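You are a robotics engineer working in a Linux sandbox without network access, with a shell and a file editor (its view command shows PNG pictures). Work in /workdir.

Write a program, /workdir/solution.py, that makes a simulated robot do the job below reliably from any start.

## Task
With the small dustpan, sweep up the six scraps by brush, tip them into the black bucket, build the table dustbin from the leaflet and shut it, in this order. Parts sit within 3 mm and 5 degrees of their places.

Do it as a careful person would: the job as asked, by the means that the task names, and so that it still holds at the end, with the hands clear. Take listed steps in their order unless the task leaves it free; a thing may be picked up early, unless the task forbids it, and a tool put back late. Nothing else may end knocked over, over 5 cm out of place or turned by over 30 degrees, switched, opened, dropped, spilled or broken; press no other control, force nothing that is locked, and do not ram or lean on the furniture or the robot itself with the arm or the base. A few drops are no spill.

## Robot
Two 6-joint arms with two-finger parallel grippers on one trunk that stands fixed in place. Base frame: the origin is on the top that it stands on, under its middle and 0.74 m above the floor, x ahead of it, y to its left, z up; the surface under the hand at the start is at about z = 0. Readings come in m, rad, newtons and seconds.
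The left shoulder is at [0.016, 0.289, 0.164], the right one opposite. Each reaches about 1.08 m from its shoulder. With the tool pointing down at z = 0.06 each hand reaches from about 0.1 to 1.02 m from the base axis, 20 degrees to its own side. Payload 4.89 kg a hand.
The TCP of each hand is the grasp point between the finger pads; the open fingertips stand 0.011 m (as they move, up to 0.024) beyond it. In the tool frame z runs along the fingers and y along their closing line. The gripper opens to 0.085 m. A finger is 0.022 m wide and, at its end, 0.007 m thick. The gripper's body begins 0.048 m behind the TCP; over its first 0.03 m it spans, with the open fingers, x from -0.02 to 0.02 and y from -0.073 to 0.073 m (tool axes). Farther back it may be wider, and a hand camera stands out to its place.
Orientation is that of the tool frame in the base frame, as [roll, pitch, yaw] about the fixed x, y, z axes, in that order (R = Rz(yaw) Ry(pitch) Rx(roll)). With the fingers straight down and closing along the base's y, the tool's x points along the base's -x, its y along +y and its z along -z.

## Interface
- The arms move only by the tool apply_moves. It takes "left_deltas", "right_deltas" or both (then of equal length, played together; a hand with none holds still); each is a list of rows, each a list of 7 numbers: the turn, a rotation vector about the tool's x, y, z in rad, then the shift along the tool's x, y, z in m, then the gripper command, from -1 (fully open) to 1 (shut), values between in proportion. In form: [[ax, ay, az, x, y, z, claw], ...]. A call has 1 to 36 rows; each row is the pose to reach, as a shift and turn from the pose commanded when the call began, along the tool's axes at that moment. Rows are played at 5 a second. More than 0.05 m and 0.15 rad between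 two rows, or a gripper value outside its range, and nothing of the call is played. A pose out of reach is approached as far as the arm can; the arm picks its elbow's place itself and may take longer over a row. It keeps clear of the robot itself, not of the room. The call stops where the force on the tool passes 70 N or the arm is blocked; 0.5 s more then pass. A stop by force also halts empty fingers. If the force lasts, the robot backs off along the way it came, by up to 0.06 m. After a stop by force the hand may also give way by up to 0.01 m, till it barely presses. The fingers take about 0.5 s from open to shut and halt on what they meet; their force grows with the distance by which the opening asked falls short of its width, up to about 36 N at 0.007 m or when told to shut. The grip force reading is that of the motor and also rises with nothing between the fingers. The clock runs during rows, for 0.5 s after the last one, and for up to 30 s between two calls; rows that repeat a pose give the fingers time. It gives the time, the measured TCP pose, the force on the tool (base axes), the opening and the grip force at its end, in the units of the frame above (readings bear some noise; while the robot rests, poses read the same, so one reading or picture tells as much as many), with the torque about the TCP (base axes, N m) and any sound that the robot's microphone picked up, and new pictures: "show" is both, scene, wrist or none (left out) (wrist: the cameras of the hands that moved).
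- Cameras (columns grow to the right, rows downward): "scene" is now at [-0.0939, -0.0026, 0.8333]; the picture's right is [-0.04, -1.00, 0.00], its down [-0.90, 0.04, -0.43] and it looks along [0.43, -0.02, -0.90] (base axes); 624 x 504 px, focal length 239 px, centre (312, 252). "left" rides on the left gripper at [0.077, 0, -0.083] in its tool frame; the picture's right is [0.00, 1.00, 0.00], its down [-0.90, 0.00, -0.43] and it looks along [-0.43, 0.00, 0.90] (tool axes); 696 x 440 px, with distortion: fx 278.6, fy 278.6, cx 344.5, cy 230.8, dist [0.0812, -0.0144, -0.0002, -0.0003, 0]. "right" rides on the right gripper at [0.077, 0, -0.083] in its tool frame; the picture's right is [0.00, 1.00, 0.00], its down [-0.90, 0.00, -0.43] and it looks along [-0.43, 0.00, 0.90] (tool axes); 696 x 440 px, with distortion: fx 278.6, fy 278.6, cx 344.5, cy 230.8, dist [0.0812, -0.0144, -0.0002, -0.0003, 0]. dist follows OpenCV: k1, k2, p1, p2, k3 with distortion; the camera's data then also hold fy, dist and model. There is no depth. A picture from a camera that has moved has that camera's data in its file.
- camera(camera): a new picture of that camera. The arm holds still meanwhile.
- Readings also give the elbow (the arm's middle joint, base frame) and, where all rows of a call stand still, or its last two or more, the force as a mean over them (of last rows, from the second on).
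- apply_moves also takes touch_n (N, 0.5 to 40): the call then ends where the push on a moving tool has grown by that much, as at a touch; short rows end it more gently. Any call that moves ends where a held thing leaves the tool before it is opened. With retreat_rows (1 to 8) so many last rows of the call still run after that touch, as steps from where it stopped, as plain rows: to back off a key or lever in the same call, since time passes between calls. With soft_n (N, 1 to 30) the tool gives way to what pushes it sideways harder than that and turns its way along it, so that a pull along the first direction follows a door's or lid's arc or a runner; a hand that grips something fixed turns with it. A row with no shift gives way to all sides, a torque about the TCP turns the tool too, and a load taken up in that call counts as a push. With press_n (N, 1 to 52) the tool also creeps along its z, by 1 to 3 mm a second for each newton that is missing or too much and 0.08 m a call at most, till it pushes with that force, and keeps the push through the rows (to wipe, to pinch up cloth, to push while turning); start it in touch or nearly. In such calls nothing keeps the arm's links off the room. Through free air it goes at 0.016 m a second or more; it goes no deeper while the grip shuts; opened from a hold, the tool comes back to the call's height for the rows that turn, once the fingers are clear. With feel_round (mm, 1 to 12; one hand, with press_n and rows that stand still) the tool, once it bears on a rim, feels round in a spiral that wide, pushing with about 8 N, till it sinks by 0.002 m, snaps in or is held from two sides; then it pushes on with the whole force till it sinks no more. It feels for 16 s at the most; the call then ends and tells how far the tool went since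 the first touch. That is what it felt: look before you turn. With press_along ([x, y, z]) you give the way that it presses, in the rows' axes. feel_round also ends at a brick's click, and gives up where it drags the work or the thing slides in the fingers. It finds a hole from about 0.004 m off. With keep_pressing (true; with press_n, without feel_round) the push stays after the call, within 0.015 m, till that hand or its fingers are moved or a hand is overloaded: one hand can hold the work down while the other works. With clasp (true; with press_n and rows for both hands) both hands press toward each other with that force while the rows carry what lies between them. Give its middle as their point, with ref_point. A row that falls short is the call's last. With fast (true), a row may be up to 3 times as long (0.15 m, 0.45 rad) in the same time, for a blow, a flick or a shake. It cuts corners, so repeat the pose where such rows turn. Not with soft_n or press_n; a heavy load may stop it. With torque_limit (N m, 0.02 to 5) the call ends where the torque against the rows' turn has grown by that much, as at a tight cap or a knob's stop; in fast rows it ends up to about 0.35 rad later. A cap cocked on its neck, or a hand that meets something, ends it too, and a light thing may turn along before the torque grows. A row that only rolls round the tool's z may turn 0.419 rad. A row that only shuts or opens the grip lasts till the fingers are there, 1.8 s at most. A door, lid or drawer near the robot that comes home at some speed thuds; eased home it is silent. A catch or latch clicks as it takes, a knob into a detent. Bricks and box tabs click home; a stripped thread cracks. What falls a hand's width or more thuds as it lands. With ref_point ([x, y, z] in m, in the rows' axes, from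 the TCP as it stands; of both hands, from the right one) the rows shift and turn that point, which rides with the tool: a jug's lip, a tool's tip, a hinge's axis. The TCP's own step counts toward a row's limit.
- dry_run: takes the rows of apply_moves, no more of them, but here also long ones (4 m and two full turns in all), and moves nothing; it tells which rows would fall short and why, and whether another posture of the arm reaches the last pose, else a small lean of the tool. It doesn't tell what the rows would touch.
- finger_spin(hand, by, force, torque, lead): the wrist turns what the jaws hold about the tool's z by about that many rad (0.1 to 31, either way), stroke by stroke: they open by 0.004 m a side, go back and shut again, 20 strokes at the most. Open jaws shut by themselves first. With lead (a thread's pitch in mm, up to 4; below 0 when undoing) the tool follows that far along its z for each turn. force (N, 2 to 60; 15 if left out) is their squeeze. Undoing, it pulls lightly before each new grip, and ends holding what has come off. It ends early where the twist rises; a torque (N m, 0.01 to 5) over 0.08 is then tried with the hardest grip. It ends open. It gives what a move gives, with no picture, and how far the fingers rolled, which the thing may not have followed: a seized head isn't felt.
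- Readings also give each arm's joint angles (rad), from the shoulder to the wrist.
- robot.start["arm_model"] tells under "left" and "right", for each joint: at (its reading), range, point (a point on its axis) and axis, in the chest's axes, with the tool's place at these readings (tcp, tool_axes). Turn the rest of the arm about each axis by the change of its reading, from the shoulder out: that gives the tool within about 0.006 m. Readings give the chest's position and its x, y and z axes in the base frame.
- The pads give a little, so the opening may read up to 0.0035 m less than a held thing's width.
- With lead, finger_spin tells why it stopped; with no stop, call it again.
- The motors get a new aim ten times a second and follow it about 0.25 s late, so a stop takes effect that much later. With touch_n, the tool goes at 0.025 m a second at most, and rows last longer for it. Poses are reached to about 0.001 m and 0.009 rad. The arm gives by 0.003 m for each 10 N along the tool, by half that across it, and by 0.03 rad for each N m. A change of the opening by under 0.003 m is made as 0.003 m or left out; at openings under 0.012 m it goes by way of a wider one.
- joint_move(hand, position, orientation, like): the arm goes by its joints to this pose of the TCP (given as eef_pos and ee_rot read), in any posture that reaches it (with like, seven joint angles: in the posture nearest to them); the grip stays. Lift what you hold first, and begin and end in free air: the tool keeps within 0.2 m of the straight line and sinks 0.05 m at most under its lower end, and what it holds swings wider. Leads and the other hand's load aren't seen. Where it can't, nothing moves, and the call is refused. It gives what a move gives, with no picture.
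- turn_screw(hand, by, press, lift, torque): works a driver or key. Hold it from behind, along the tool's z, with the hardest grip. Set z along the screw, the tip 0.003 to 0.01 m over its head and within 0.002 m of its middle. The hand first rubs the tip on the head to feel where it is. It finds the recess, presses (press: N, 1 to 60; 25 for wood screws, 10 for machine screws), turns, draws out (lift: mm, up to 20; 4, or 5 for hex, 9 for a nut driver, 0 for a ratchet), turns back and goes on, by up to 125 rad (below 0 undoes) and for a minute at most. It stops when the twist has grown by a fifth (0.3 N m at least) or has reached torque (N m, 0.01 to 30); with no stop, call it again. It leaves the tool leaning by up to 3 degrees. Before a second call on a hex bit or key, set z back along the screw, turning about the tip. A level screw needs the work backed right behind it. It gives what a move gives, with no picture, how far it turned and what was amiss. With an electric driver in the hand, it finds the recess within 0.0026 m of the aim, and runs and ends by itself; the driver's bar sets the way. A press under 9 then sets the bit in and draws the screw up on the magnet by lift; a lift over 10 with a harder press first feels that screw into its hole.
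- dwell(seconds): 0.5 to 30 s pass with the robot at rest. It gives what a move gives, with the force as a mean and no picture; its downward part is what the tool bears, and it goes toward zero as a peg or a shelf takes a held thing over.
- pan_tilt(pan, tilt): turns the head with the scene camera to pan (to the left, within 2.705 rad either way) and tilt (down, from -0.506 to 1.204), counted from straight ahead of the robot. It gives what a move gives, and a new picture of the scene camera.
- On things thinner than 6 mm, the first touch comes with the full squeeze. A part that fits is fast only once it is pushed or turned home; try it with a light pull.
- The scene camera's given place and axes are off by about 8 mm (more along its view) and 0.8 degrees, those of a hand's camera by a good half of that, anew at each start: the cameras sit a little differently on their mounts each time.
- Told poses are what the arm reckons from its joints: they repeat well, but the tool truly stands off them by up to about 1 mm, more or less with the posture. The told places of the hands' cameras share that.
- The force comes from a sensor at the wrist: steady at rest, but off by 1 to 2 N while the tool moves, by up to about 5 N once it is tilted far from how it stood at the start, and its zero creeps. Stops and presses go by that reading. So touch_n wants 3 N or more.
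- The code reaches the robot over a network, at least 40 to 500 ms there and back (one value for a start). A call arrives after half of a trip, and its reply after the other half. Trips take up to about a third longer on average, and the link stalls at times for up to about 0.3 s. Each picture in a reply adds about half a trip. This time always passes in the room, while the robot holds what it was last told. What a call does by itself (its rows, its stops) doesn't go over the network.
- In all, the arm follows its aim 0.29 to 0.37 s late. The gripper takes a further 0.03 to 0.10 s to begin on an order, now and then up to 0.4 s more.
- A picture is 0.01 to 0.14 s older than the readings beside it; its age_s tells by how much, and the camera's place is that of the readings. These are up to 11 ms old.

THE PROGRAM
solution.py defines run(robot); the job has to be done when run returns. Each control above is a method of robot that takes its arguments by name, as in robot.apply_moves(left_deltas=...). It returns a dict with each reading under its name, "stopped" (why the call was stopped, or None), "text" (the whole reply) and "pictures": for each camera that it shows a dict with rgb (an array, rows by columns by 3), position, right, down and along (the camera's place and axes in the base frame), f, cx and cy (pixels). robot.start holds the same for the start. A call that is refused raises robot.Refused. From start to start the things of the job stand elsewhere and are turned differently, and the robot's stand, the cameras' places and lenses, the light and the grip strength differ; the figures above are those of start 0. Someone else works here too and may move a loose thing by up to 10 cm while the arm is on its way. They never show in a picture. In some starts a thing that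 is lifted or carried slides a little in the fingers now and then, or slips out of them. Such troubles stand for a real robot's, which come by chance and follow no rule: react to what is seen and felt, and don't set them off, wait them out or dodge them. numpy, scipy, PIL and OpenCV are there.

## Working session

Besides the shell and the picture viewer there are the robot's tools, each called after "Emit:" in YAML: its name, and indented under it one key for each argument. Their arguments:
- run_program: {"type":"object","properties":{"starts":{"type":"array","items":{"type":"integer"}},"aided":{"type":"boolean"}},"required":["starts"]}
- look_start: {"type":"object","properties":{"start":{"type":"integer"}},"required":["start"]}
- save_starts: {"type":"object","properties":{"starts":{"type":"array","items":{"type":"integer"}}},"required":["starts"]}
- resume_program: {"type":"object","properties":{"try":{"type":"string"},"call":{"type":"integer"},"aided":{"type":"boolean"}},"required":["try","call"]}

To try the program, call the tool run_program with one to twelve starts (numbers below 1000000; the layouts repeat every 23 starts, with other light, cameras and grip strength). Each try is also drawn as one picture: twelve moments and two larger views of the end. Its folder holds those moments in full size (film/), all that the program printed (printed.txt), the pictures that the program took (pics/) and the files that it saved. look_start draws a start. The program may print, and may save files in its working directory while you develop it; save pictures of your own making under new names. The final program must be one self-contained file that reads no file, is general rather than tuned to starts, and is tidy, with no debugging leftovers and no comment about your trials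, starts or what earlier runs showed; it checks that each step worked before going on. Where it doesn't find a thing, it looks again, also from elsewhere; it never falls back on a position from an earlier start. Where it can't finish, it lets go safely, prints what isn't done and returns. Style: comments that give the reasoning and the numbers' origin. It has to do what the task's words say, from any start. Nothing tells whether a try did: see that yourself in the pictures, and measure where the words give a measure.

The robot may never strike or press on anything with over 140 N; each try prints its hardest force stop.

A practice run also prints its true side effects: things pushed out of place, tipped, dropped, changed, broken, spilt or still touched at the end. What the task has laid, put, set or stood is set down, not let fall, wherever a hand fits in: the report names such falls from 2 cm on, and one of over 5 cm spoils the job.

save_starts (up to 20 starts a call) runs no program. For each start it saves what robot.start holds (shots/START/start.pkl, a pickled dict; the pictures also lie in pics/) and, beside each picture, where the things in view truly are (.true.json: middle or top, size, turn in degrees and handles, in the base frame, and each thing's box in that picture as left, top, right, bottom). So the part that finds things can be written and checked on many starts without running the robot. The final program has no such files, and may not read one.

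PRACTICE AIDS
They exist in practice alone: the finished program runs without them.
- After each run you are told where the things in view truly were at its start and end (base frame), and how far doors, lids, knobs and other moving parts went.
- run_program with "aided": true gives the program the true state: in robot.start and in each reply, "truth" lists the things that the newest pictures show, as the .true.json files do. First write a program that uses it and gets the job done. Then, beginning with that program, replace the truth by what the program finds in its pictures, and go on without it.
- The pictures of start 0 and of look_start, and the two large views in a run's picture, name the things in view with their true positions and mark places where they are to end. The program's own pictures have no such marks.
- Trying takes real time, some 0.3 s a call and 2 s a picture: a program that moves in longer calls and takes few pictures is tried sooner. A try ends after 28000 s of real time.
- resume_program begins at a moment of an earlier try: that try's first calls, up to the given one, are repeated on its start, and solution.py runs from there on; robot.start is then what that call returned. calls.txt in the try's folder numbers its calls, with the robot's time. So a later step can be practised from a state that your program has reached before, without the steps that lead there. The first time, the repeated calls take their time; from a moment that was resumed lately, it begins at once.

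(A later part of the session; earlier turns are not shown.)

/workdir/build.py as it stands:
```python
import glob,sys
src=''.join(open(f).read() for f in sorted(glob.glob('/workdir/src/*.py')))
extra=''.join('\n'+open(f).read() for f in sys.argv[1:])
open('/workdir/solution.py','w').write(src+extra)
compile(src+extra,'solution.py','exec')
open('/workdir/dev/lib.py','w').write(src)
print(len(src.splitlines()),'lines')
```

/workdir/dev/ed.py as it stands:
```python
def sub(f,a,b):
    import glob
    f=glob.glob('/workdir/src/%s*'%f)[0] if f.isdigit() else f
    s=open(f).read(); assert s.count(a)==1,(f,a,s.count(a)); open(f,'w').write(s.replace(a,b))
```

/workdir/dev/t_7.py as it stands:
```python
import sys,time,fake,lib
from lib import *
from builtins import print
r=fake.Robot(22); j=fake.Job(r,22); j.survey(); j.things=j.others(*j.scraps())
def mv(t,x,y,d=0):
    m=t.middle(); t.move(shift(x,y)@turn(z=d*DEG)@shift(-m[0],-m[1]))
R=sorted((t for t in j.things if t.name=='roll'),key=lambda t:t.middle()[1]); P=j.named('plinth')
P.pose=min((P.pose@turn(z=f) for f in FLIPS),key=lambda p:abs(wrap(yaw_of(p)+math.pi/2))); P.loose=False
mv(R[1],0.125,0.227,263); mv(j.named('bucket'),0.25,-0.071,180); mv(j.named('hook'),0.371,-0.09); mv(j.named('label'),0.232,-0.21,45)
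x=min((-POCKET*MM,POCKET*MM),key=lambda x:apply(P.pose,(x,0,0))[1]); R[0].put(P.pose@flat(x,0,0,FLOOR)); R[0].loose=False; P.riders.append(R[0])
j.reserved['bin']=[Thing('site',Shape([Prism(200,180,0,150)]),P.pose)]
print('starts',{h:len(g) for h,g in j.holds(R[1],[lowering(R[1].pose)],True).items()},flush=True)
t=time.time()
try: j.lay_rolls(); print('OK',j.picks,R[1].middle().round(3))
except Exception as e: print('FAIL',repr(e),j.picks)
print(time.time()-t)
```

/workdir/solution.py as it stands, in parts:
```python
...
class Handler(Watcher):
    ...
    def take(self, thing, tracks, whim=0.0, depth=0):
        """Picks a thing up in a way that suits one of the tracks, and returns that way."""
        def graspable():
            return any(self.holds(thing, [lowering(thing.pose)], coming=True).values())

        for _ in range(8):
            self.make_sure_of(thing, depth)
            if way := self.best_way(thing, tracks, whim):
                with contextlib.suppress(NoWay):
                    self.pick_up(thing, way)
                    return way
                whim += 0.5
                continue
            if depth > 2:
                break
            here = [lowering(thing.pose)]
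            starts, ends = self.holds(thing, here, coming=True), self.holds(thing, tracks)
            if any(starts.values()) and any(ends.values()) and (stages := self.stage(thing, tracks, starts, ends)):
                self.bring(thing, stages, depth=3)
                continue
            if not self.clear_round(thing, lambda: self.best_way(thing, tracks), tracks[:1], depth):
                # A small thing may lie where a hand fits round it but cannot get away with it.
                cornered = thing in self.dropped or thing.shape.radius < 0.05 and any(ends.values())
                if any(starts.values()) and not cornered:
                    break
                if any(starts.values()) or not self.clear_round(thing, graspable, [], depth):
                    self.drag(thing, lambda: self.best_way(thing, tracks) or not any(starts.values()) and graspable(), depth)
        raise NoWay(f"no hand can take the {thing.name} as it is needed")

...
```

```bash
cd /workdir/dev; pkill -f t_7.py; python3 - <<'E'
from ed import sub
sub('64','''                # A small thing may lie where a hand fits round it but cannot get away with it.
                cornered = thing in self.dropped or thing.shape.radius < 0.05 and any(ends.values())
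''','''                # A small thing may lie where a hand fits round it but finds no way on, not even with a whim.
                cornered = thing in self.dropped or (whim > 0 and thing.shape.radius < 0.05 and any(ends.values()))
''')
E
cd ..; python3 build.py; diff solution.py solution_066.py; cd dev; (OMP_NUM_THREADS=1 OPENBLAS_NUM_THREADS=1 nice -n 19 timeout 2400 python3 -u t_7.py > out/new.txt 2>&1 &)
```

```text
2976 lines
1980,1982c1980
<                 # A small thing may lie where a hand fits round it but finds no way on, not even with a whim.
<                 cornered = thing in self.dropped or (whim > 0 and thing.shape.radius < 0.05 and any(ends.values()))
<                 if any(starts.values()) and not cornered:
---
>                 if any(starts.values()) and thing not in self.dropped:
```

Emit:
run_program:
  starts: [70,71,72,73,74,75,76,77]
  aided: false

```text
start 70: the program ran to its end; ended at 3085 s after 1475 calls; force stops 0; side effects: none; picture: runs/067_start70/film.png
truly, at the start (base frame, m): small dustpan middle [0.251, -0.41, 0.02], turned -141.0 degrees; black bucket middle [0.232, 0.412, 0.057], turned -2.0 degrees; bin plinth middle [0.305, 0.031, 0.011], turned 102.0 degrees; small bag roll middle [0.42, -0.019, 0.013], turned 123.0 degrees; small bag roll middle [0.109, -0.07, 0.013], turned -85.0 degrees; liner hoop middle [0.367, 0.279, 0.006], turned -84.0 degrees; bin shell middle [0.257, 0.175, 0.069], turned 156.0 degrees; lid collar middle [0.426, 0.459, 0.018], turned -164.0 degrees; brush comb middle [0.368, 0.144, 0.008], turned -56.0 degrees; brush hook middle [0.454, -0.143, 0.012], turned -46.0 degrees; label clip middle [0.462, -0.337, 0.009], turned -35.0 degrees; hand brush middle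 [0.435, -0.242, 0.042], turned -10.0 degrees; table bin lid middle [0.445, 0.392, 0.085], turned to 96.0 degrees (shut 0.0, open 96.0); torn wrapper corner middle [0.369, -0.158, 0.006], turned 91.0 degrees; leaflet middle [0.609, 0.049, 0.133], turned -90.0 degrees
truly, at the end (base frame, m): small dustpan middle [0.249, -0.409, 0.02], turned -141.0 degrees; black bucket middle [0.307, 0.003, 0.103], turned 89.0 degrees; bin plinth middle [0.309, 0.005, 0.011], turned -92.0 degrees; bin shell middle [0.309, 0.005, 0.081], turned -92.0 degrees; lid collar middle [0.296, 0.006, 0.158], turned -91.0 degrees; brush comb middle [0.307, -0.086, 0.156], turned -91.0 degrees; brush hook middle [0.311, 0.098, 0.157], turned -90.0 degrees; label clip middle [0.231, 0.007, 0.156], turned -91.0 degrees; table bin lid middle [0.309, 0.005, 0.171], turned to 0.2 degrees (shut 0.0, open 96.0); hand brush middle [0.435, -0.243, 0.042], turned -11.0 degrees; bristles middle [0.433, -0.251, 0.015], turned to 0.2 degrees (shut -45.0, open 45.0); leaflet middle [0.609, 0.049, 0.133], turned -90.0 degrees
truly, parts that move: table bin lid turns from 0 (shut) to 96 (open) degrees: 96 at the start, -0 to 96 on the way, 0.2 at the end; bristles turns from -45 (shut) to 45 (open) degrees: -0 at the start, -0 to 0.2 on the way, 0.2 at the end; bristles turns from -45 (shut) to 45 (open) degrees: -0 at the start, -0.1 to 0.2 on the way, 0.2 at the end; bristles turns from -45 (shut) to 45 (open) degrees: -0 at the start, -0.3 to -0 on the way, -0 at the end; bristles turns from -45 (shut) to 45 (open) degrees: -0.2 at the start, -0.2 to -0.2 on the way, -0.2 at the end; bristles turns from -45 (shut) to 45 (open) degrees: -0.2 at the start, -0.2 to -0.2 on the way, -0.2 at the end; bristles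 turns from -45 (shut) to 45 (open) degrees: -0.2 at the start, -0.2 to -0.1 on the way, -0.1 at the end; bristles turns from -45 (shut) to 45 (open) degrees: -0.1 at the start, -0.1 to -0 on the way, -0 at the end
Trouble: the right hand stopped in row 9 (right hand): the held thing left the tool; the commanded pose is now the measured one.
Trouble: the left hand stopped in row 7 (left hand): the held thing left the tool; the commanded pose is now the measured one.
Trouble: the right hand stopped in row 20 (right hand): the held thing left the tool; the commanded pose is now the measured one.
Trouble: the label does not go down into its place.
Trouble: the label does not go down into its place.
Trouble: the right hand stopped in row 25 (right hand): the held thing left the tool; the commanded pose is now the measured one.

start 71: the program ran to its end; ended at 1913 s after 1063 calls; force stops 0; side effects: none; picture: runs/067_start71/film.png
truly, at the start (base frame, m): small dustpan middle [0.277, -0.431, 0.02], turned 163.0 degrees; black bucket middle [0.258, 0.391, 0.057], turned 120.0 degrees; bin plinth middle [0.218, 0.0, 0.011], turned -125.0 degrees; small bag roll middle [0.356, 0.044, 0.013], turned -116.0 degrees; small bag roll middle [0.367, -0.257, 0.013], turned -55.0 degrees; charcoal pod middle [0.367, 0.3, 0.012], turned -115.0 degrees; liner hoop middle [0.401, 0.17, 0.006], turned -110.0 degrees; bin shell middle [0.245, 0.188, 0.069], turned 87.0 degrees; lid collar middle [0.536, 0.39, 0.018], turned 161.0 degrees; brush comb middle [0.438, -0.235, 0.011], turned -85.0 degrees; brush hook middle [0.397, -0.028, 0.012], turned 20.0 degrees; label clip middle [0.361, -0.094, 0.009], turned 104.0 degrees; hand brush middle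 [0.435, -0.292, 0.042], turned -10.0 degrees; leaflet middle [0.614, 0.018, 0.133], turned -90.0 degrees; bristles middle [0.436, -0.284, 0.015], turned to -0.0 degrees (shut -45.0, open 45.0); table bin lid middle [0.513, 0.323, 0.085], turned to 96.0 degrees (shut 0.0, open 96.0)
truly, at the end (base frame, m): small dustpan middle [0.277, -0.431, 0.02], turned 163.0 degrees; bin plinth middle [0.219, 0.002, 0.011], turned -124.0 degrees; bin shell middle [0.219, 0.002, 0.081], turned 55.0 degrees; lid collar middle [0.209, 0.009, 0.158], turned -125.0 degrees; brush comb middle [0.166, -0.073, 0.156], turned -125.0 degrees; brush hook middle [0.273, 0.077, 0.157], turned -125.0 degrees; label clip middle [0.156, 0.047, 0.156], turned -125.0 degrees; hand brush middle [0.439, -0.292, 0.042], turned -10.0 degrees; bristles middle [0.438, -0.3, 0.015], turned to 0.0 degrees (shut -45.0, open 45.0); bristles middle [0.441, -0.283, 0.015], turned to -0.0 degrees (shut -45.0, open 45.0); table bin lid middle [0.22, 0.002, 0.171], turned to 0.2 degrees (shut 0.0, open 96.0); leaflet middle [0.614, 0.018, 0.133], turned -90.0 degrees
truly, parts that move: bristles turns from -45 (shut) to 45 (open) degrees: -0 at the start, -0.2 to 0.1 on the way, -0 at the end; table bin lid turns from 0 (shut) to 96 (open) degrees: 96 at the start, -0 to 96 on the way, 0.2 at the end; bristles turns from -45 (shut) to 45 (open) degrees: -0 at the start, -0 to -0 on the way, -0 at the end; bristles turns from -45 (shut) to 45 (open) degrees: -0 at the start, -0 to -0 on the way, -0 at the end; bristles turns from -45 (shut) to 45 (open) degrees: -0 at the start, -0 to -0 on the way, -0 at the end; bristles turns from -45 (shut) to 45 (open) degrees: -0.2 at the start, -0.2 to -0.2 on the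 way, -0.2 at the end; bristles turns from -45 (shut) to 45 (open) degrees: -0 at the start, -0 to -0 on the way, -0 at the end; bristles turns from -45 (shut) to 45 (open) degrees: -0.1 at the start, -0.1 to -0.1 on the way, -0.1 at the end

start 72: the program ran to its end; ended at 2162 s after 1092 calls; force stops 0; side effects: none; picture: runs/067_start72/film.png
truly, at the start (base frame, m): small dustpan middle [0.23, -0.369, 0.02], turned -37.0 degrees; black bucket middle [0.226, 0.39, 0.057], turned 167.0 degrees; bin plinth middle [0.265, -0.009, 0.011], turned 171.0 degrees; small bag roll middle [0.398, 0.09, 0.013], turned -171.0 degrees; small bag roll middle [0.326, 0.274, 0.013], turned -170.0 degrees; charcoal pod middle [0.39, -0.03, 0.012], turned 177.0 degrees; liner hoop middle [0.458, 0.147, 0.006], turned -84.0 degrees; bin shell middle [0.304, 0.108, 0.069], turned -25.0 degrees; lid collar middle [0.461, 0.42, 0.018], turned 20.0 degrees; brush comb middle [0.516, -0.265, 0.011], turned -44.0 degrees; brush hook middle [0.465, 0.027, 0.012], turned -171.0 degrees; label clip middle [0.372, -0.148, 0.009], turned 173.0 degrees; hand brush middle [0.435, -0.292, 0.042], turned -10.0 degrees; leaflet middle [0.614, 0.018, 0.133], turned -90.0 degrees; bristles middle [0.436, -0.284, 0.015], turned to -0.0 degrees (shut -45.0, open 45.0); table bin lid middle [0.437, 0.486, 0.085], turned to 96.0 degrees (shut 0.0, open 96.0)
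truly, at the end (base frame, m): small dustpan middle [0.237, -0.381, 0.02], turned -51.0 degrees; black bucket middle [0.283, 0.02, 0.103], turned -91.0 degrees; bin plinth middle [0.282, 0.019, 0.011], turned 89.0 degrees; bin shell middle [0.282, 0.019, 0.081], turned -91.0 degrees; lid collar middle [0.269, 0.019, 0.158], turned -91.0 degrees; brush comb middle [0.281, -0.072, 0.156], turned -91.0 degrees; brush hook middle [0.283, 0.112, 0.157], turned -91.0 degrees; label clip middle [0.204, 0.02, 0.156], turned -91.0 degrees; hand brush middle [0.433, -0.292, 0.042], turned -10.0 degrees; table bin lid middle [0.282, 0.019, 0.171], turned to 0.2 degrees (shut 0.0, open 96.0); bristles middle [0.432, -0.301, 0.015], turned to 0.0 degrees (shut -45.0, open 45.0); bristles middle [0.435, -0.284, 0.015], turned to 0.0 degrees (shut -45.0, open 45.0); leaflet middle [0.614, 0.018, 0.133], turned -90.0 degrees; paper crumb middle [0.314, 0.0, 0.052], turned -81.0 degrees; toffee wrapper middle [0.292, 0.003, 0.056], turned 29.0 degrees
truly, parts that move: bristles turns from -45 (shut) to 45 (open) degrees: -0 at the start, -1.7 to 0.2 on the way, 0 at the end; table bin lid turns from 0 (shut) to 96 (open) degrees: 96 at the start, -0 to 96 on the way, 0.2 at the end; bristles turns from -45 (shut) to 45 (open) degrees: -0 at the start, -0 to -0 on the way, -0 at the end; bristles turns from -45 (shut) to 45 (open) degrees: -0 at the start, -0 to -0 on the way, -0 at the end; bristles turns from -45 (shut) to 45 (open) degrees: -0.3 at the start, -0.3 to -0.3 on the way, -0.3 at the end; bristles turns from -45 (shut) to 45 (open) degrees: -0.2 at the start, -0.2 to -0.2 on the way, -0.2 at the end; bristles turns from -45 (shut) to 45 (open) degrees: -0.2 at the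 start, -0.2 to -0.2 on the way, -0.2 at the end; bristles turns from -45 (shut) to 45 (open) degrees: -0.2 at the start, -0.2 to -0.1 on the way, -0.1 at the end
Trouble: the left hand fell 0.064 m and 0.00 rad short.

start 73: the program ran to its end; ended at 3057 s after 1454 calls; force stops 0; side effects: none; picture: runs/067_start73/film.png
truly, at the start (base frame, m): small dustpan middle [0.133, -0.637, 0.02], turned 75.0 degrees; black bucket middle [0.202, 0.244, 0.057], turned 133.0 degrees; bin plinth middle [0.149, -0.18, 0.011], turned 64.0 degrees; small bag roll middle [0.41, -0.307, 0.013], turned 62.0 degrees; small bag roll middle [0.309, -0.225, 0.013], turned 167.0 degrees; charcoal pod middle [0.367, -0.498, 0.012], turned -169.0 degrees; liner hoop middle [0.393, -0.023, 0.006], turned -88.0 degrees; bin shell middle [0.149, 0.048, 0.069], turned 137.0 degrees; lid collar middle [0.458, 0.222, 0.018], turned 25.0 degrees; brush comb middle [0.309, -0.549, 0.011], turned -120.0 degrees; label clip middle [0.294, -0.096, 0.009], turned -150.0 degrees; leaflet middle [0.565, -0.158, 0.133], turned -89.0 degrees; hand brush middle [0.385, -0.442, 0.042], turned -10.0 degrees; bristles middle [0.386, -0.434, 0.015], turned to -0.0 degrees (shut -45.0, open 45.0); table bin lid middle [0.429, 0.285, 0.085], turned to 96.0 degrees (shut 0.0, open 96.0)
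truly, at the end (base frame, m): black bucket middle [0.26, -0.119, 0.103], turned 90.0 degrees; bin plinth middle [0.26, -0.119, 0.011], turned -90.0 degrees; bin shell middle [0.26, -0.119, 0.081], turned 90.0 degrees; lid collar middle [0.247, -0.119, 0.158], turned -90.0 degrees; brush comb middle [0.26, -0.211, 0.156], turned -90.0 degrees; brush hook middle [0.26, -0.027, 0.157], turned -90.0 degrees; label clip middle [0.182, -0.12, 0.156], turned -90.0 degrees; hand brush middle [0.385, -0.443, 0.042], turned -10.0 degrees; bristles middle [0.387, -0.434, 0.015], turned to -0.0 degrees (shut -45.0, open 45.0); table bin lid middle [0.26, -0.119, 0.171], turned to 0.2 degrees (shut 0.0, open 96.0); leaflet middle [0.565, -0.158, 0.133], turned -89.0 degrees; foil crumb middle [0.288, -0.131, 0.055], turned -72.0 degrees; paper crumb middle [0.273, -0.135, 0.056], turned 169.0 degrees
truly, parts that move: bristles turns from -45 (shut) to 45 (open) degrees: -0 at the start, -0.3 to 0.5 on the way, -0 at the end; table bin lid turns from 0 (shut) to 96 (open) degrees: 96 at the start, -0 to 96 on the way, 0.2 at the end; bristles turns from -45 (shut) to 45 (open) degrees: -0 at the start, -0 to 0.2 on the way, 0.2 at the end; bristles turns from -45 (shut) to 45 (open) degrees: -0 at the start, -0.4 to -0 on the way, -0.4 at the end; bristles turns from -45 (shut) to 45 (open) degrees: -0.3 at the start, -0.3 to -0.3 on the way, -0.3 at the end; bristles turns from -45 (shut) to 45 (open) degrees: -0.2 at the start, -0.2 to -0.2 on the way, -0.2 at the end; bristles turns from -45 (shut) to 45 (open) degrees: -0.3 at the start, -0.3 to -0.2 on the way, -0.2 at the end; bristles turns from -45 (shut) to 45 (open) degrees: -0.2 at the start, -0.2 to -0.2 on the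 way, -0.2 at the end
Trouble: the fingers met something on their way to the plinth.

start 74: the program ran to its end; ended at 2354 s after 1153 calls; force stops 0; side effects: none; picture: runs/067_start74/film.png
truly, at the start (base frame, m): small dustpan middle [0.195, -0.226, 0.02], turned -93.0 degrees; black bucket middle [0.323, 0.497, 0.057], turned 112.0 degrees; bin plinth middle [0.241, 0.092, 0.011], turned -156.0 degrees; small bag roll middle [0.534, -0.17, 0.013], turned -54.0 degrees; small bag roll middle [0.403, -0.121, 0.013], turned -145.0 degrees; charcoal pod middle [0.37, -0.044, 0.012], turned -15.0 degrees; liner hoop middle [0.41, 0.241, 0.006], turned -101.0 degrees; bin shell middle [0.238, 0.296, 0.069], turned -86.0 degrees; lid collar middle [0.563, 0.449, 0.018], turned 6.0 degrees; brush comb middle [0.356, 0.071, 0.011], turned -105.0 degrees; brush hook middle [0.381, 0.011, 0.012], turned 40.0 degrees; label clip middle [0.453, 0.072, 0.009], turned -20.0 degrees; leaflet middle [0.614, 0.118, 0.133], turned -90.0 degrees; hand brush middle [0.435, -0.192, 0.042], turned -10.0 degrees; bristles middle [0.436, -0.184, 0.015], turned to -0.0 degrees (shut -45.0, open 45.0); paper crumb middle [0.295, -0.046, 0.007], turned 24.0 degrees
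truly, at the end (base frame, m): small dustpan middle [0.193, -0.225, 0.02], turned -94.0 degrees; bin plinth middle [0.222, 0.083, 0.011], turned 92.0 degrees; bin shell middle [0.222, 0.083, 0.081], turned 92.0 degrees; lid collar middle [0.209, 0.083, 0.158], turned -88.0 degrees; brush comb middle [0.225, -0.008, 0.156], turned -88.0 degrees; brush hook middle [0.219, 0.176, 0.157], turned -88.0 degrees; label clip middle [0.144, 0.08, 0.156], turned -88.0 degrees; table bin lid middle [0.222, 0.083, 0.171], turned to 0.2 degrees (shut 0.0, open 96.0); leaflet middle [0.614, 0.118, 0.133], turned -90.0 degrees; hand brush middle [0.433, -0.192, 0.042], turned -10.0 degrees; bristles middle [0.432, -0.201, 0.015], turned to -0.1 degrees (shut -45.0, open 45.0); bristles middle [0.435, -0.184, 0.015], turned to 0.0 degrees (shut -45.0, open 45.0)
truly, parts that move: bristles turns from -45 (shut) to 45 (open) degrees: -0 at the start, -0.1 to -0 on the way, -0.1 at the end; table bin lid turns from 0 (shut) to 96 (open) degrees: 96 at the start, -0 to 96 on the way, 0.2 at the end; bristles turns from -45 (shut) to 45 (open) degrees: -0 at the start, -0.7 to -0 on the way, -0.7 at the end; bristles turns from -45 (shut) to 45 (open) degrees: -0 at the start, -0.3 to -0 on the way, -0.3 at the end; bristles turns from -45 (shut) to 45 (open) degrees: -0.3 at the start, -0.3 to -0.2 on the way, -0.2 at the end; bristles turns from -45 (shut) to 45 (open) degrees: -0.2 at the start, -0.2 to -0.1 on the way, -0.1 at the end; bristles turns from -45 (shut) to 45 (open) degrees: -0.1 at the start, -0.1 to -0.1 on the way, -0.1 at the end; bristles turns from -45 (shut) to 45 (open) degrees: -0.1 at the start, -0.1 to -0.1 on the way, -0.1 at the end

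start 75: the program ran to its end; ended at 5065 s after 2547 calls; force stops 0; side effects: none; picture: runs/067_start75/film.png
truly, at the start (base frame, m): small dustpan middle [0.186, -0.226, 0.02], turned 23.0 degrees; black bucket middle [0.25, 0.52, 0.057], turned -151.0 degrees; bin plinth middle [0.27, 0.098, 0.011], turned -90.0 degrees; small bag roll middle [0.436, 0.103, 0.013], turned -124.0 degrees; small bag roll middle [0.127, 0.099, 0.013], turned -110.0 degrees; charcoal pod middle [0.57, -0.165, 0.012], turned -73.0 degrees; liner hoop middle [0.405, 0.252, 0.006], turned -82.0 degrees; bin shell middle [0.223, 0.268, 0.069], turned 173.0 degrees; lid collar middle [0.508, 0.513, 0.018], turned 64.0 degrees; brush comb middle [0.351, -0.172, 0.011], turned 146.0 degrees; brush hook middle [0.494, -0.162, 0.012], turned -161.0 degrees; label clip middle [0.135, -0.026, 0.009], turned -124.0 degrees; leaflet middle [0.618, 0.11, 0.133], turned -87.0 degrees; hand brush middle [0.435, -0.192, 0.042], turned -10.0 degrees; paper crumb middle [0.385, -0.024, 0.007], turned 14.0 degrees; torn wrapper corner middle [0.389, -0.093, 0.006], turned 67.0 degrees
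truly, at the end (base frame, m): small dustpan middle [0.202, -0.22, 0.02], turned 12.0 degrees; black bucket middle [0.488, 0.081, 0.175], turned 72.0 degrees; bin plinth middle [0.477, 0.085, 0.011], turned 72.0 degrees; liner hoop middle [0.437, 0.319, 0.006], turned -74.0 degrees; bin shell middle [0.477, 0.085, 0.081], turned 72.0 degrees; lid collar middle [0.508, 0.513, 0.018], turned 64.0 degrees; brush comb middle [0.351, -0.172, 0.011], turned 146.0 degrees; brush hook middle [0.494, -0.162, 0.012], turned -161.0 degrees; label clip middle [0.135, -0.026, 0.009], turned -124.0 degrees; leaflet middle [0.639, 0.117, 0.133], turned -90.0 degrees; hand brush middle [0.435, -0.192, 0.042], turned -9.0 degrees; table bin lid middle [0.445, 0.544, 0.085], turned to 96.0 degrees (shut 0.0, open 96.0); bristles middle [0.434, -0.2, 0.015], turned to 0.0 degrees (shut -45.0, open 45.0); bristles middle [0.437, -0.183, 0.015], turned to -0.0 degrees (shut -45.0, open 45.0)
truly, parts that move: table bin lid turns from 0 (shut) to 96 (open) degrees: 96 at the start, 96 to 96 on the way, 96 at the end; bristles turns from -45 (shut) to 45 (open) degrees: -0 at the start, -0 to -0 on the way, 0 at the end; bristles turns from -45 (shut) to 45 (open) degrees: -0 at the start, -0 to -0 on the way, -0 at the end; bristles turns from -45 (shut) to 45 (open) degrees: -0 at the start, -0 to 0.2 on the way, 0.2 at the end; bristles turns from -45 (shut) to 45 (open) degrees: -0.3 at the start, -0.3 to -0.3 on the way, -0.3 at the end; bristles turns from -45 (shut) to 45 (open) degrees: 0.2 at the start, 0 to 0.2 on the way, 0 at the end; bristles turns from -45 (shut) to 45 (open) degrees: -0.2 at the start, -0.2 to -0.1 on the way, -0.1 at the end; bristles turns from -45 (shut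) to 45 (open) degrees: -0.2 at the start, -0.2 to -0.2 on the way, -0.2 at the end
Trouble: the right hand stopped in row 7 (right hand): the held thing left the tool; the commanded pose is now the measured one.
Trouble: the right hand stopped in row 16 (right hand): the held thing left the tool; the commanded pose is now the measured one.
Trouble: the right hand stopped in row 8 (right hand): the held thing left the tool; the commanded pose is now the measured one.
Trouble: the right hand stopped in row 8 (right hand): the held thing left the tool; the commanded pose is now the measured one.
Trouble: the left hand stopped in row 25 (left hand): the held thing left the tool; the commanded pose is now the measured one.
Trouble: the bucket is not where it was.
Trouble: the bucket is not where it was.
Trouble: no hand can get at the bucket.
Trouble: no hand can get at the bucket.
Trouble: the bucket is nowhere to be seen.
Trouble: the bucket is nowhere to be seen.
Trouble: no hand can get at the bucket.
Trouble: the bucket is nowhere to be seen.
Trouble: no hand can get at the bucket.
Trouble: there is no place from which to sweep the scraps up.
Trouble: there is no place from which to sweep the scraps up.
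Trouble: there is no place from which to sweep the scraps up.
Trouble: there is no place from which to sweep the scraps up.
Trouble: there is no place from which to sweep the scraps up.
Stopped: there is no place from which to sweep the scraps up. Not done: hang the bucket in; lay the hoop on; click the collar on; click the hook on; click the comb on; click the label on; shut the lid; put the tools back.

start 76: the program ran to its end; ended at 2138 s after 1074 calls; force stops 0; side effects: none; picture: runs/067_start76/film.png
truly, at the start (base frame, m): small dustpan middle [0.272, -0.545, 0.02], turned 111.0 degrees; black bucket middle [0.209, 0.271, 0.057], turned -100.0 degrees; bin plinth middle [0.189, -0.133, 0.011], turned -156.0 degrees; small bag roll middle [0.533, -0.393, 0.013], turned 114.0 degrees; small bag roll middle [0.331, -0.395, 0.013], turned 4.0 degrees; charcoal pod middle [0.46, 0.135, 0.012], turned 164.0 degrees; liner hoop middle [0.379, -0.044, 0.006], turned 101.0 degrees; bin shell middle [0.209, 0.081, 0.069], turned -73.0 degrees; lid collar middle [0.421, 0.304, 0.018], turned -74.0 degrees; brush comb middle [0.38, 0.121, 0.011], turned -153.0 degrees; brush hook middle [0.43, -0.454, 0.012], turned -153.0 degrees; label clip middle [0.469, -0.238, 0.009], turned 174.0 degrees; leaflet middle [0.61, -0.063, 0.133], turned -90.0 degrees; hand brush middle [0.435, -0.392, 0.042], turned -10.0 degrees; bristles middle [0.436, -0.384, 0.015], turned to -0.0 degrees (shut -45.0, open 45.0); torn wrapper corner middle [0.387, -0.289, 0.006], turned 92.0 degrees
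truly, at the end (base frame, m): small dustpan middle [0.275, -0.545, 0.02], turned 110.0 degrees; black bucket middle [0.243, -0.102, 0.103], turned -91.0 degrees; bin plinth middle [0.243, -0.102, 0.011], turned 89.0 degrees; bin shell middle [0.243, -0.102, 0.081], turned -92.0 degrees; lid collar middle [0.23, -0.101, 0.158], turned -92.0 degrees; brush comb middle [0.24, -0.193, 0.156], turned -92.0 degrees; brush hook middle [0.245, -0.009, 0.157], turned -92.0 degrees; label clip middle [0.165, -0.099, 0.156], turned -92.0 degrees; hand brush middle [0.436, -0.392, 0.042], turned -10.0 degrees; bristles middle [0.437, -0.383, 0.015], turned to 0.0 degrees (shut -45.0, open 45.0); table bin lid middle [0.243, -0.102, 0.171], turned to 0.2 degrees (shut 0.0, open 96.0)
truly, parts that move: bristles turns from -45 (shut) to 45 (open) degrees: -0 at the start, -0.1 to 0.2 on the way, 0 at the end; table bin lid turns from 0 (shut) to 96 (open) degrees: 96 at the start, -0 to 96 on the way, 0.2 at the end; bristles turns from -45 (shut) to 45 (open) degrees: -0 at the start, -0 to 0.2 on the way, 0.2 at the end; bristles turns from -45 (shut) to 45 (open) degrees: -0 at the start, -0 to -0 on the way, -0 at the end; bristles turns from -45 (shut) to 45 (open) degrees: 0 at the start, 0 to 0 on the way, 0 at the end; bristles turns from -45 (shut) to 45 (open) degrees: 0.2 at the start, 0.1 to 0.2 on the way, 0.1 at the end; bristles turns from -45 (shut) to 45 (open) degrees: 0.1 at the start, 0.1 to 0.1 on the way, 0.1 at the end; bristles turns from -45 (shut) to 45 (open) degrees: 0.1 at the start, 0.1 to 0.1 on the way, 0.1 at the end

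start 77: the program ran to its end; ended at 2415 s after 1175 calls; force stops 0; side effects: none; picture: runs/067_start77/film.png
truly, at the start (base frame, m): small dustpan middle [0.246, -0.424, 0.02], turned -98.0 degrees; black bucket middle [0.27, 0.327, 0.057], turned -97.0 degrees; bin plinth middle [0.201, -0.048, 0.011], turned 125.0 degrees; small bag roll middle [0.442, -0.03, 0.013], turned -98.0 degrees; small bag roll middle [0.435, -0.095, 0.013], turned -131.0 degrees; charcoal pod middle [0.302, -0.317, 0.012], turned -166.0 degrees; liner hoop middle [0.383, 0.128, 0.006], turned -16.0 degrees; bin shell middle [0.202, 0.159, 0.069], turned -104.0 degrees; lid collar middle [0.566, 0.337, 0.018], turned -81.0 degrees; brush comb middle [0.354, -0.077, 0.011], turned 80.0 degrees; brush hook middle [0.417, -0.225, 0.012], turned -2.0 degrees; label clip middle [0.195, -0.24, 0.009], turned -117.0 degrees; hand brush middle [0.435, -0.342, 0.042], turned -10.0 degrees; leaflet middle [0.612, -0.026, 0.133], turned -90.0 degrees; torn wrapper corner middle [0.369, -0.226, 0.006], turned 88.0 degrees; table bin lid middle [0.635, 0.348, 0.085], turned to 96.0 degrees (shut 0.0, open 96.0)
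truly, at the end (base frame, m): small dustpan middle [0.248, -0.425, 0.02], turned -98.0 degrees; black bucket middle [0.204, -0.051, 0.103], turned -56.0 degrees; bin plinth middle [0.205, -0.05, 0.011], turned 125.0 degrees; bin shell middle [0.205, -0.05, 0.081], turned -56.0 degrees; lid collar middle [0.194, -0.057, 0.158], turned -56.0 degrees; brush comb middle [0.256, -0.125, 0.156], turned -56.0 degrees; brush hook middle [0.152, 0.027, 0.157], turned -56.0 degrees; label clip middle [0.14, -0.094, 0.156], turned -56.0 degrees; hand brush middle [0.432, -0.342, 0.042], turned -10.0 degrees; bristles middle [0.431, -0.35, 0.015], turned to 0.4 degrees (shut -45.0, open 45.0); bristles middle [0.434, -0.334, 0.015], turned to -0.3 degrees (shut -45.0, open 45.0); leaflet middle [0.612, -0.026, 0.133], turned -90.0 degrees
truly, parts that move: table bin lid turns from 0 (shut) to 96 (open) degrees: 96 at the start, -0 to 96 on the way, 0.2 at the end; bristles turns from -45 (shut) to 45 (open) degrees: -0 at the start, -0.3 to 0.4 on the way, -0.3 at the end; bristles turns from -45 (shut) to 45 (open) degrees: -0 at the start, -0.2 to -0 on the way, -0.2 at the end; bristles turns from -45 (shut) to 45 (open) degrees: -0 at the start, -0 to -0 on the way, -0 at the end; bristles turns from -45 (shut) to 45 (open) degrees: -0.2 at the start, -0.2 to -0.2 on the way, -0.2 at the end; bristles turns from -45 (shut) to 45 (open) degrees: -0.2 at the start, -0.2 to -0.2 on the way, -0.2 at the end; bristles turns from -45 (shut) to 45 (open) degrees: -0.1 at the start, -0.1 to -0.1 on the way, -0.1 at the end; bristles turns from -45 (shut) to 45 (open) degrees: -0.1 at the start, -0.1 to -0.1 on the way, -0.1 at the end
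Trouble: the pan is not seen in the fingers as it was gripped.
Trouble: the right hand fell 0.002 m and 0.17 rad short.
```

```bash
cd /workdir; cat dev/out/new.txt | cut -c1-300; pgrep -fc t_7.py; cp solution.py solution_067.py; cp -r src src_067; ls runs/067_start75/film; wc -l runs/067_start75/calls.txt; grep -v "apply_moves$\|camera$\|dry_run$" runs/067_start75/calls.txt | head
```

```text
starts {'left': 12, 'right': 36}
Trouble: no hand can take the roll as it is needed.
Trouble: no hand can take the roll as it is needed.
Trouble: no hand can take the roll as it is needed.
FAIL NoWay('no hand can take the roll as it is needed') []
1289.3997774124146
0
00_0s.png
01_78s.png
02_196s.png
03_427s.png
04_865s.png
05_1226s.png
06_1672s.png
07_2059s.png
08_2844s.png
09_3908s.png
10_4357s.png
11_5065s.png
2547 runs/067_start75/calls.txt
```

View /workdir/runs/067_start75/film.png

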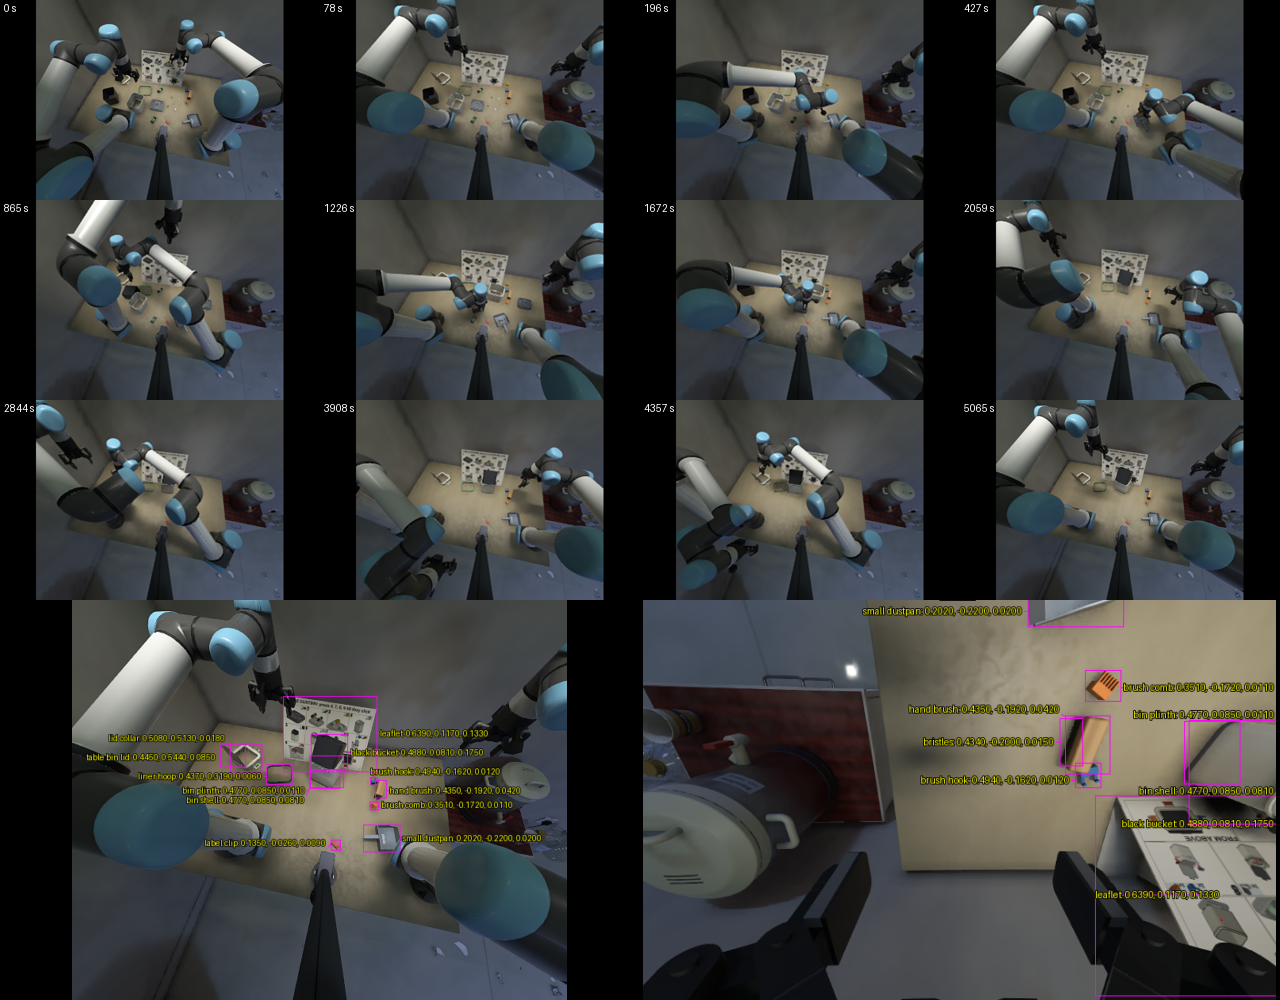

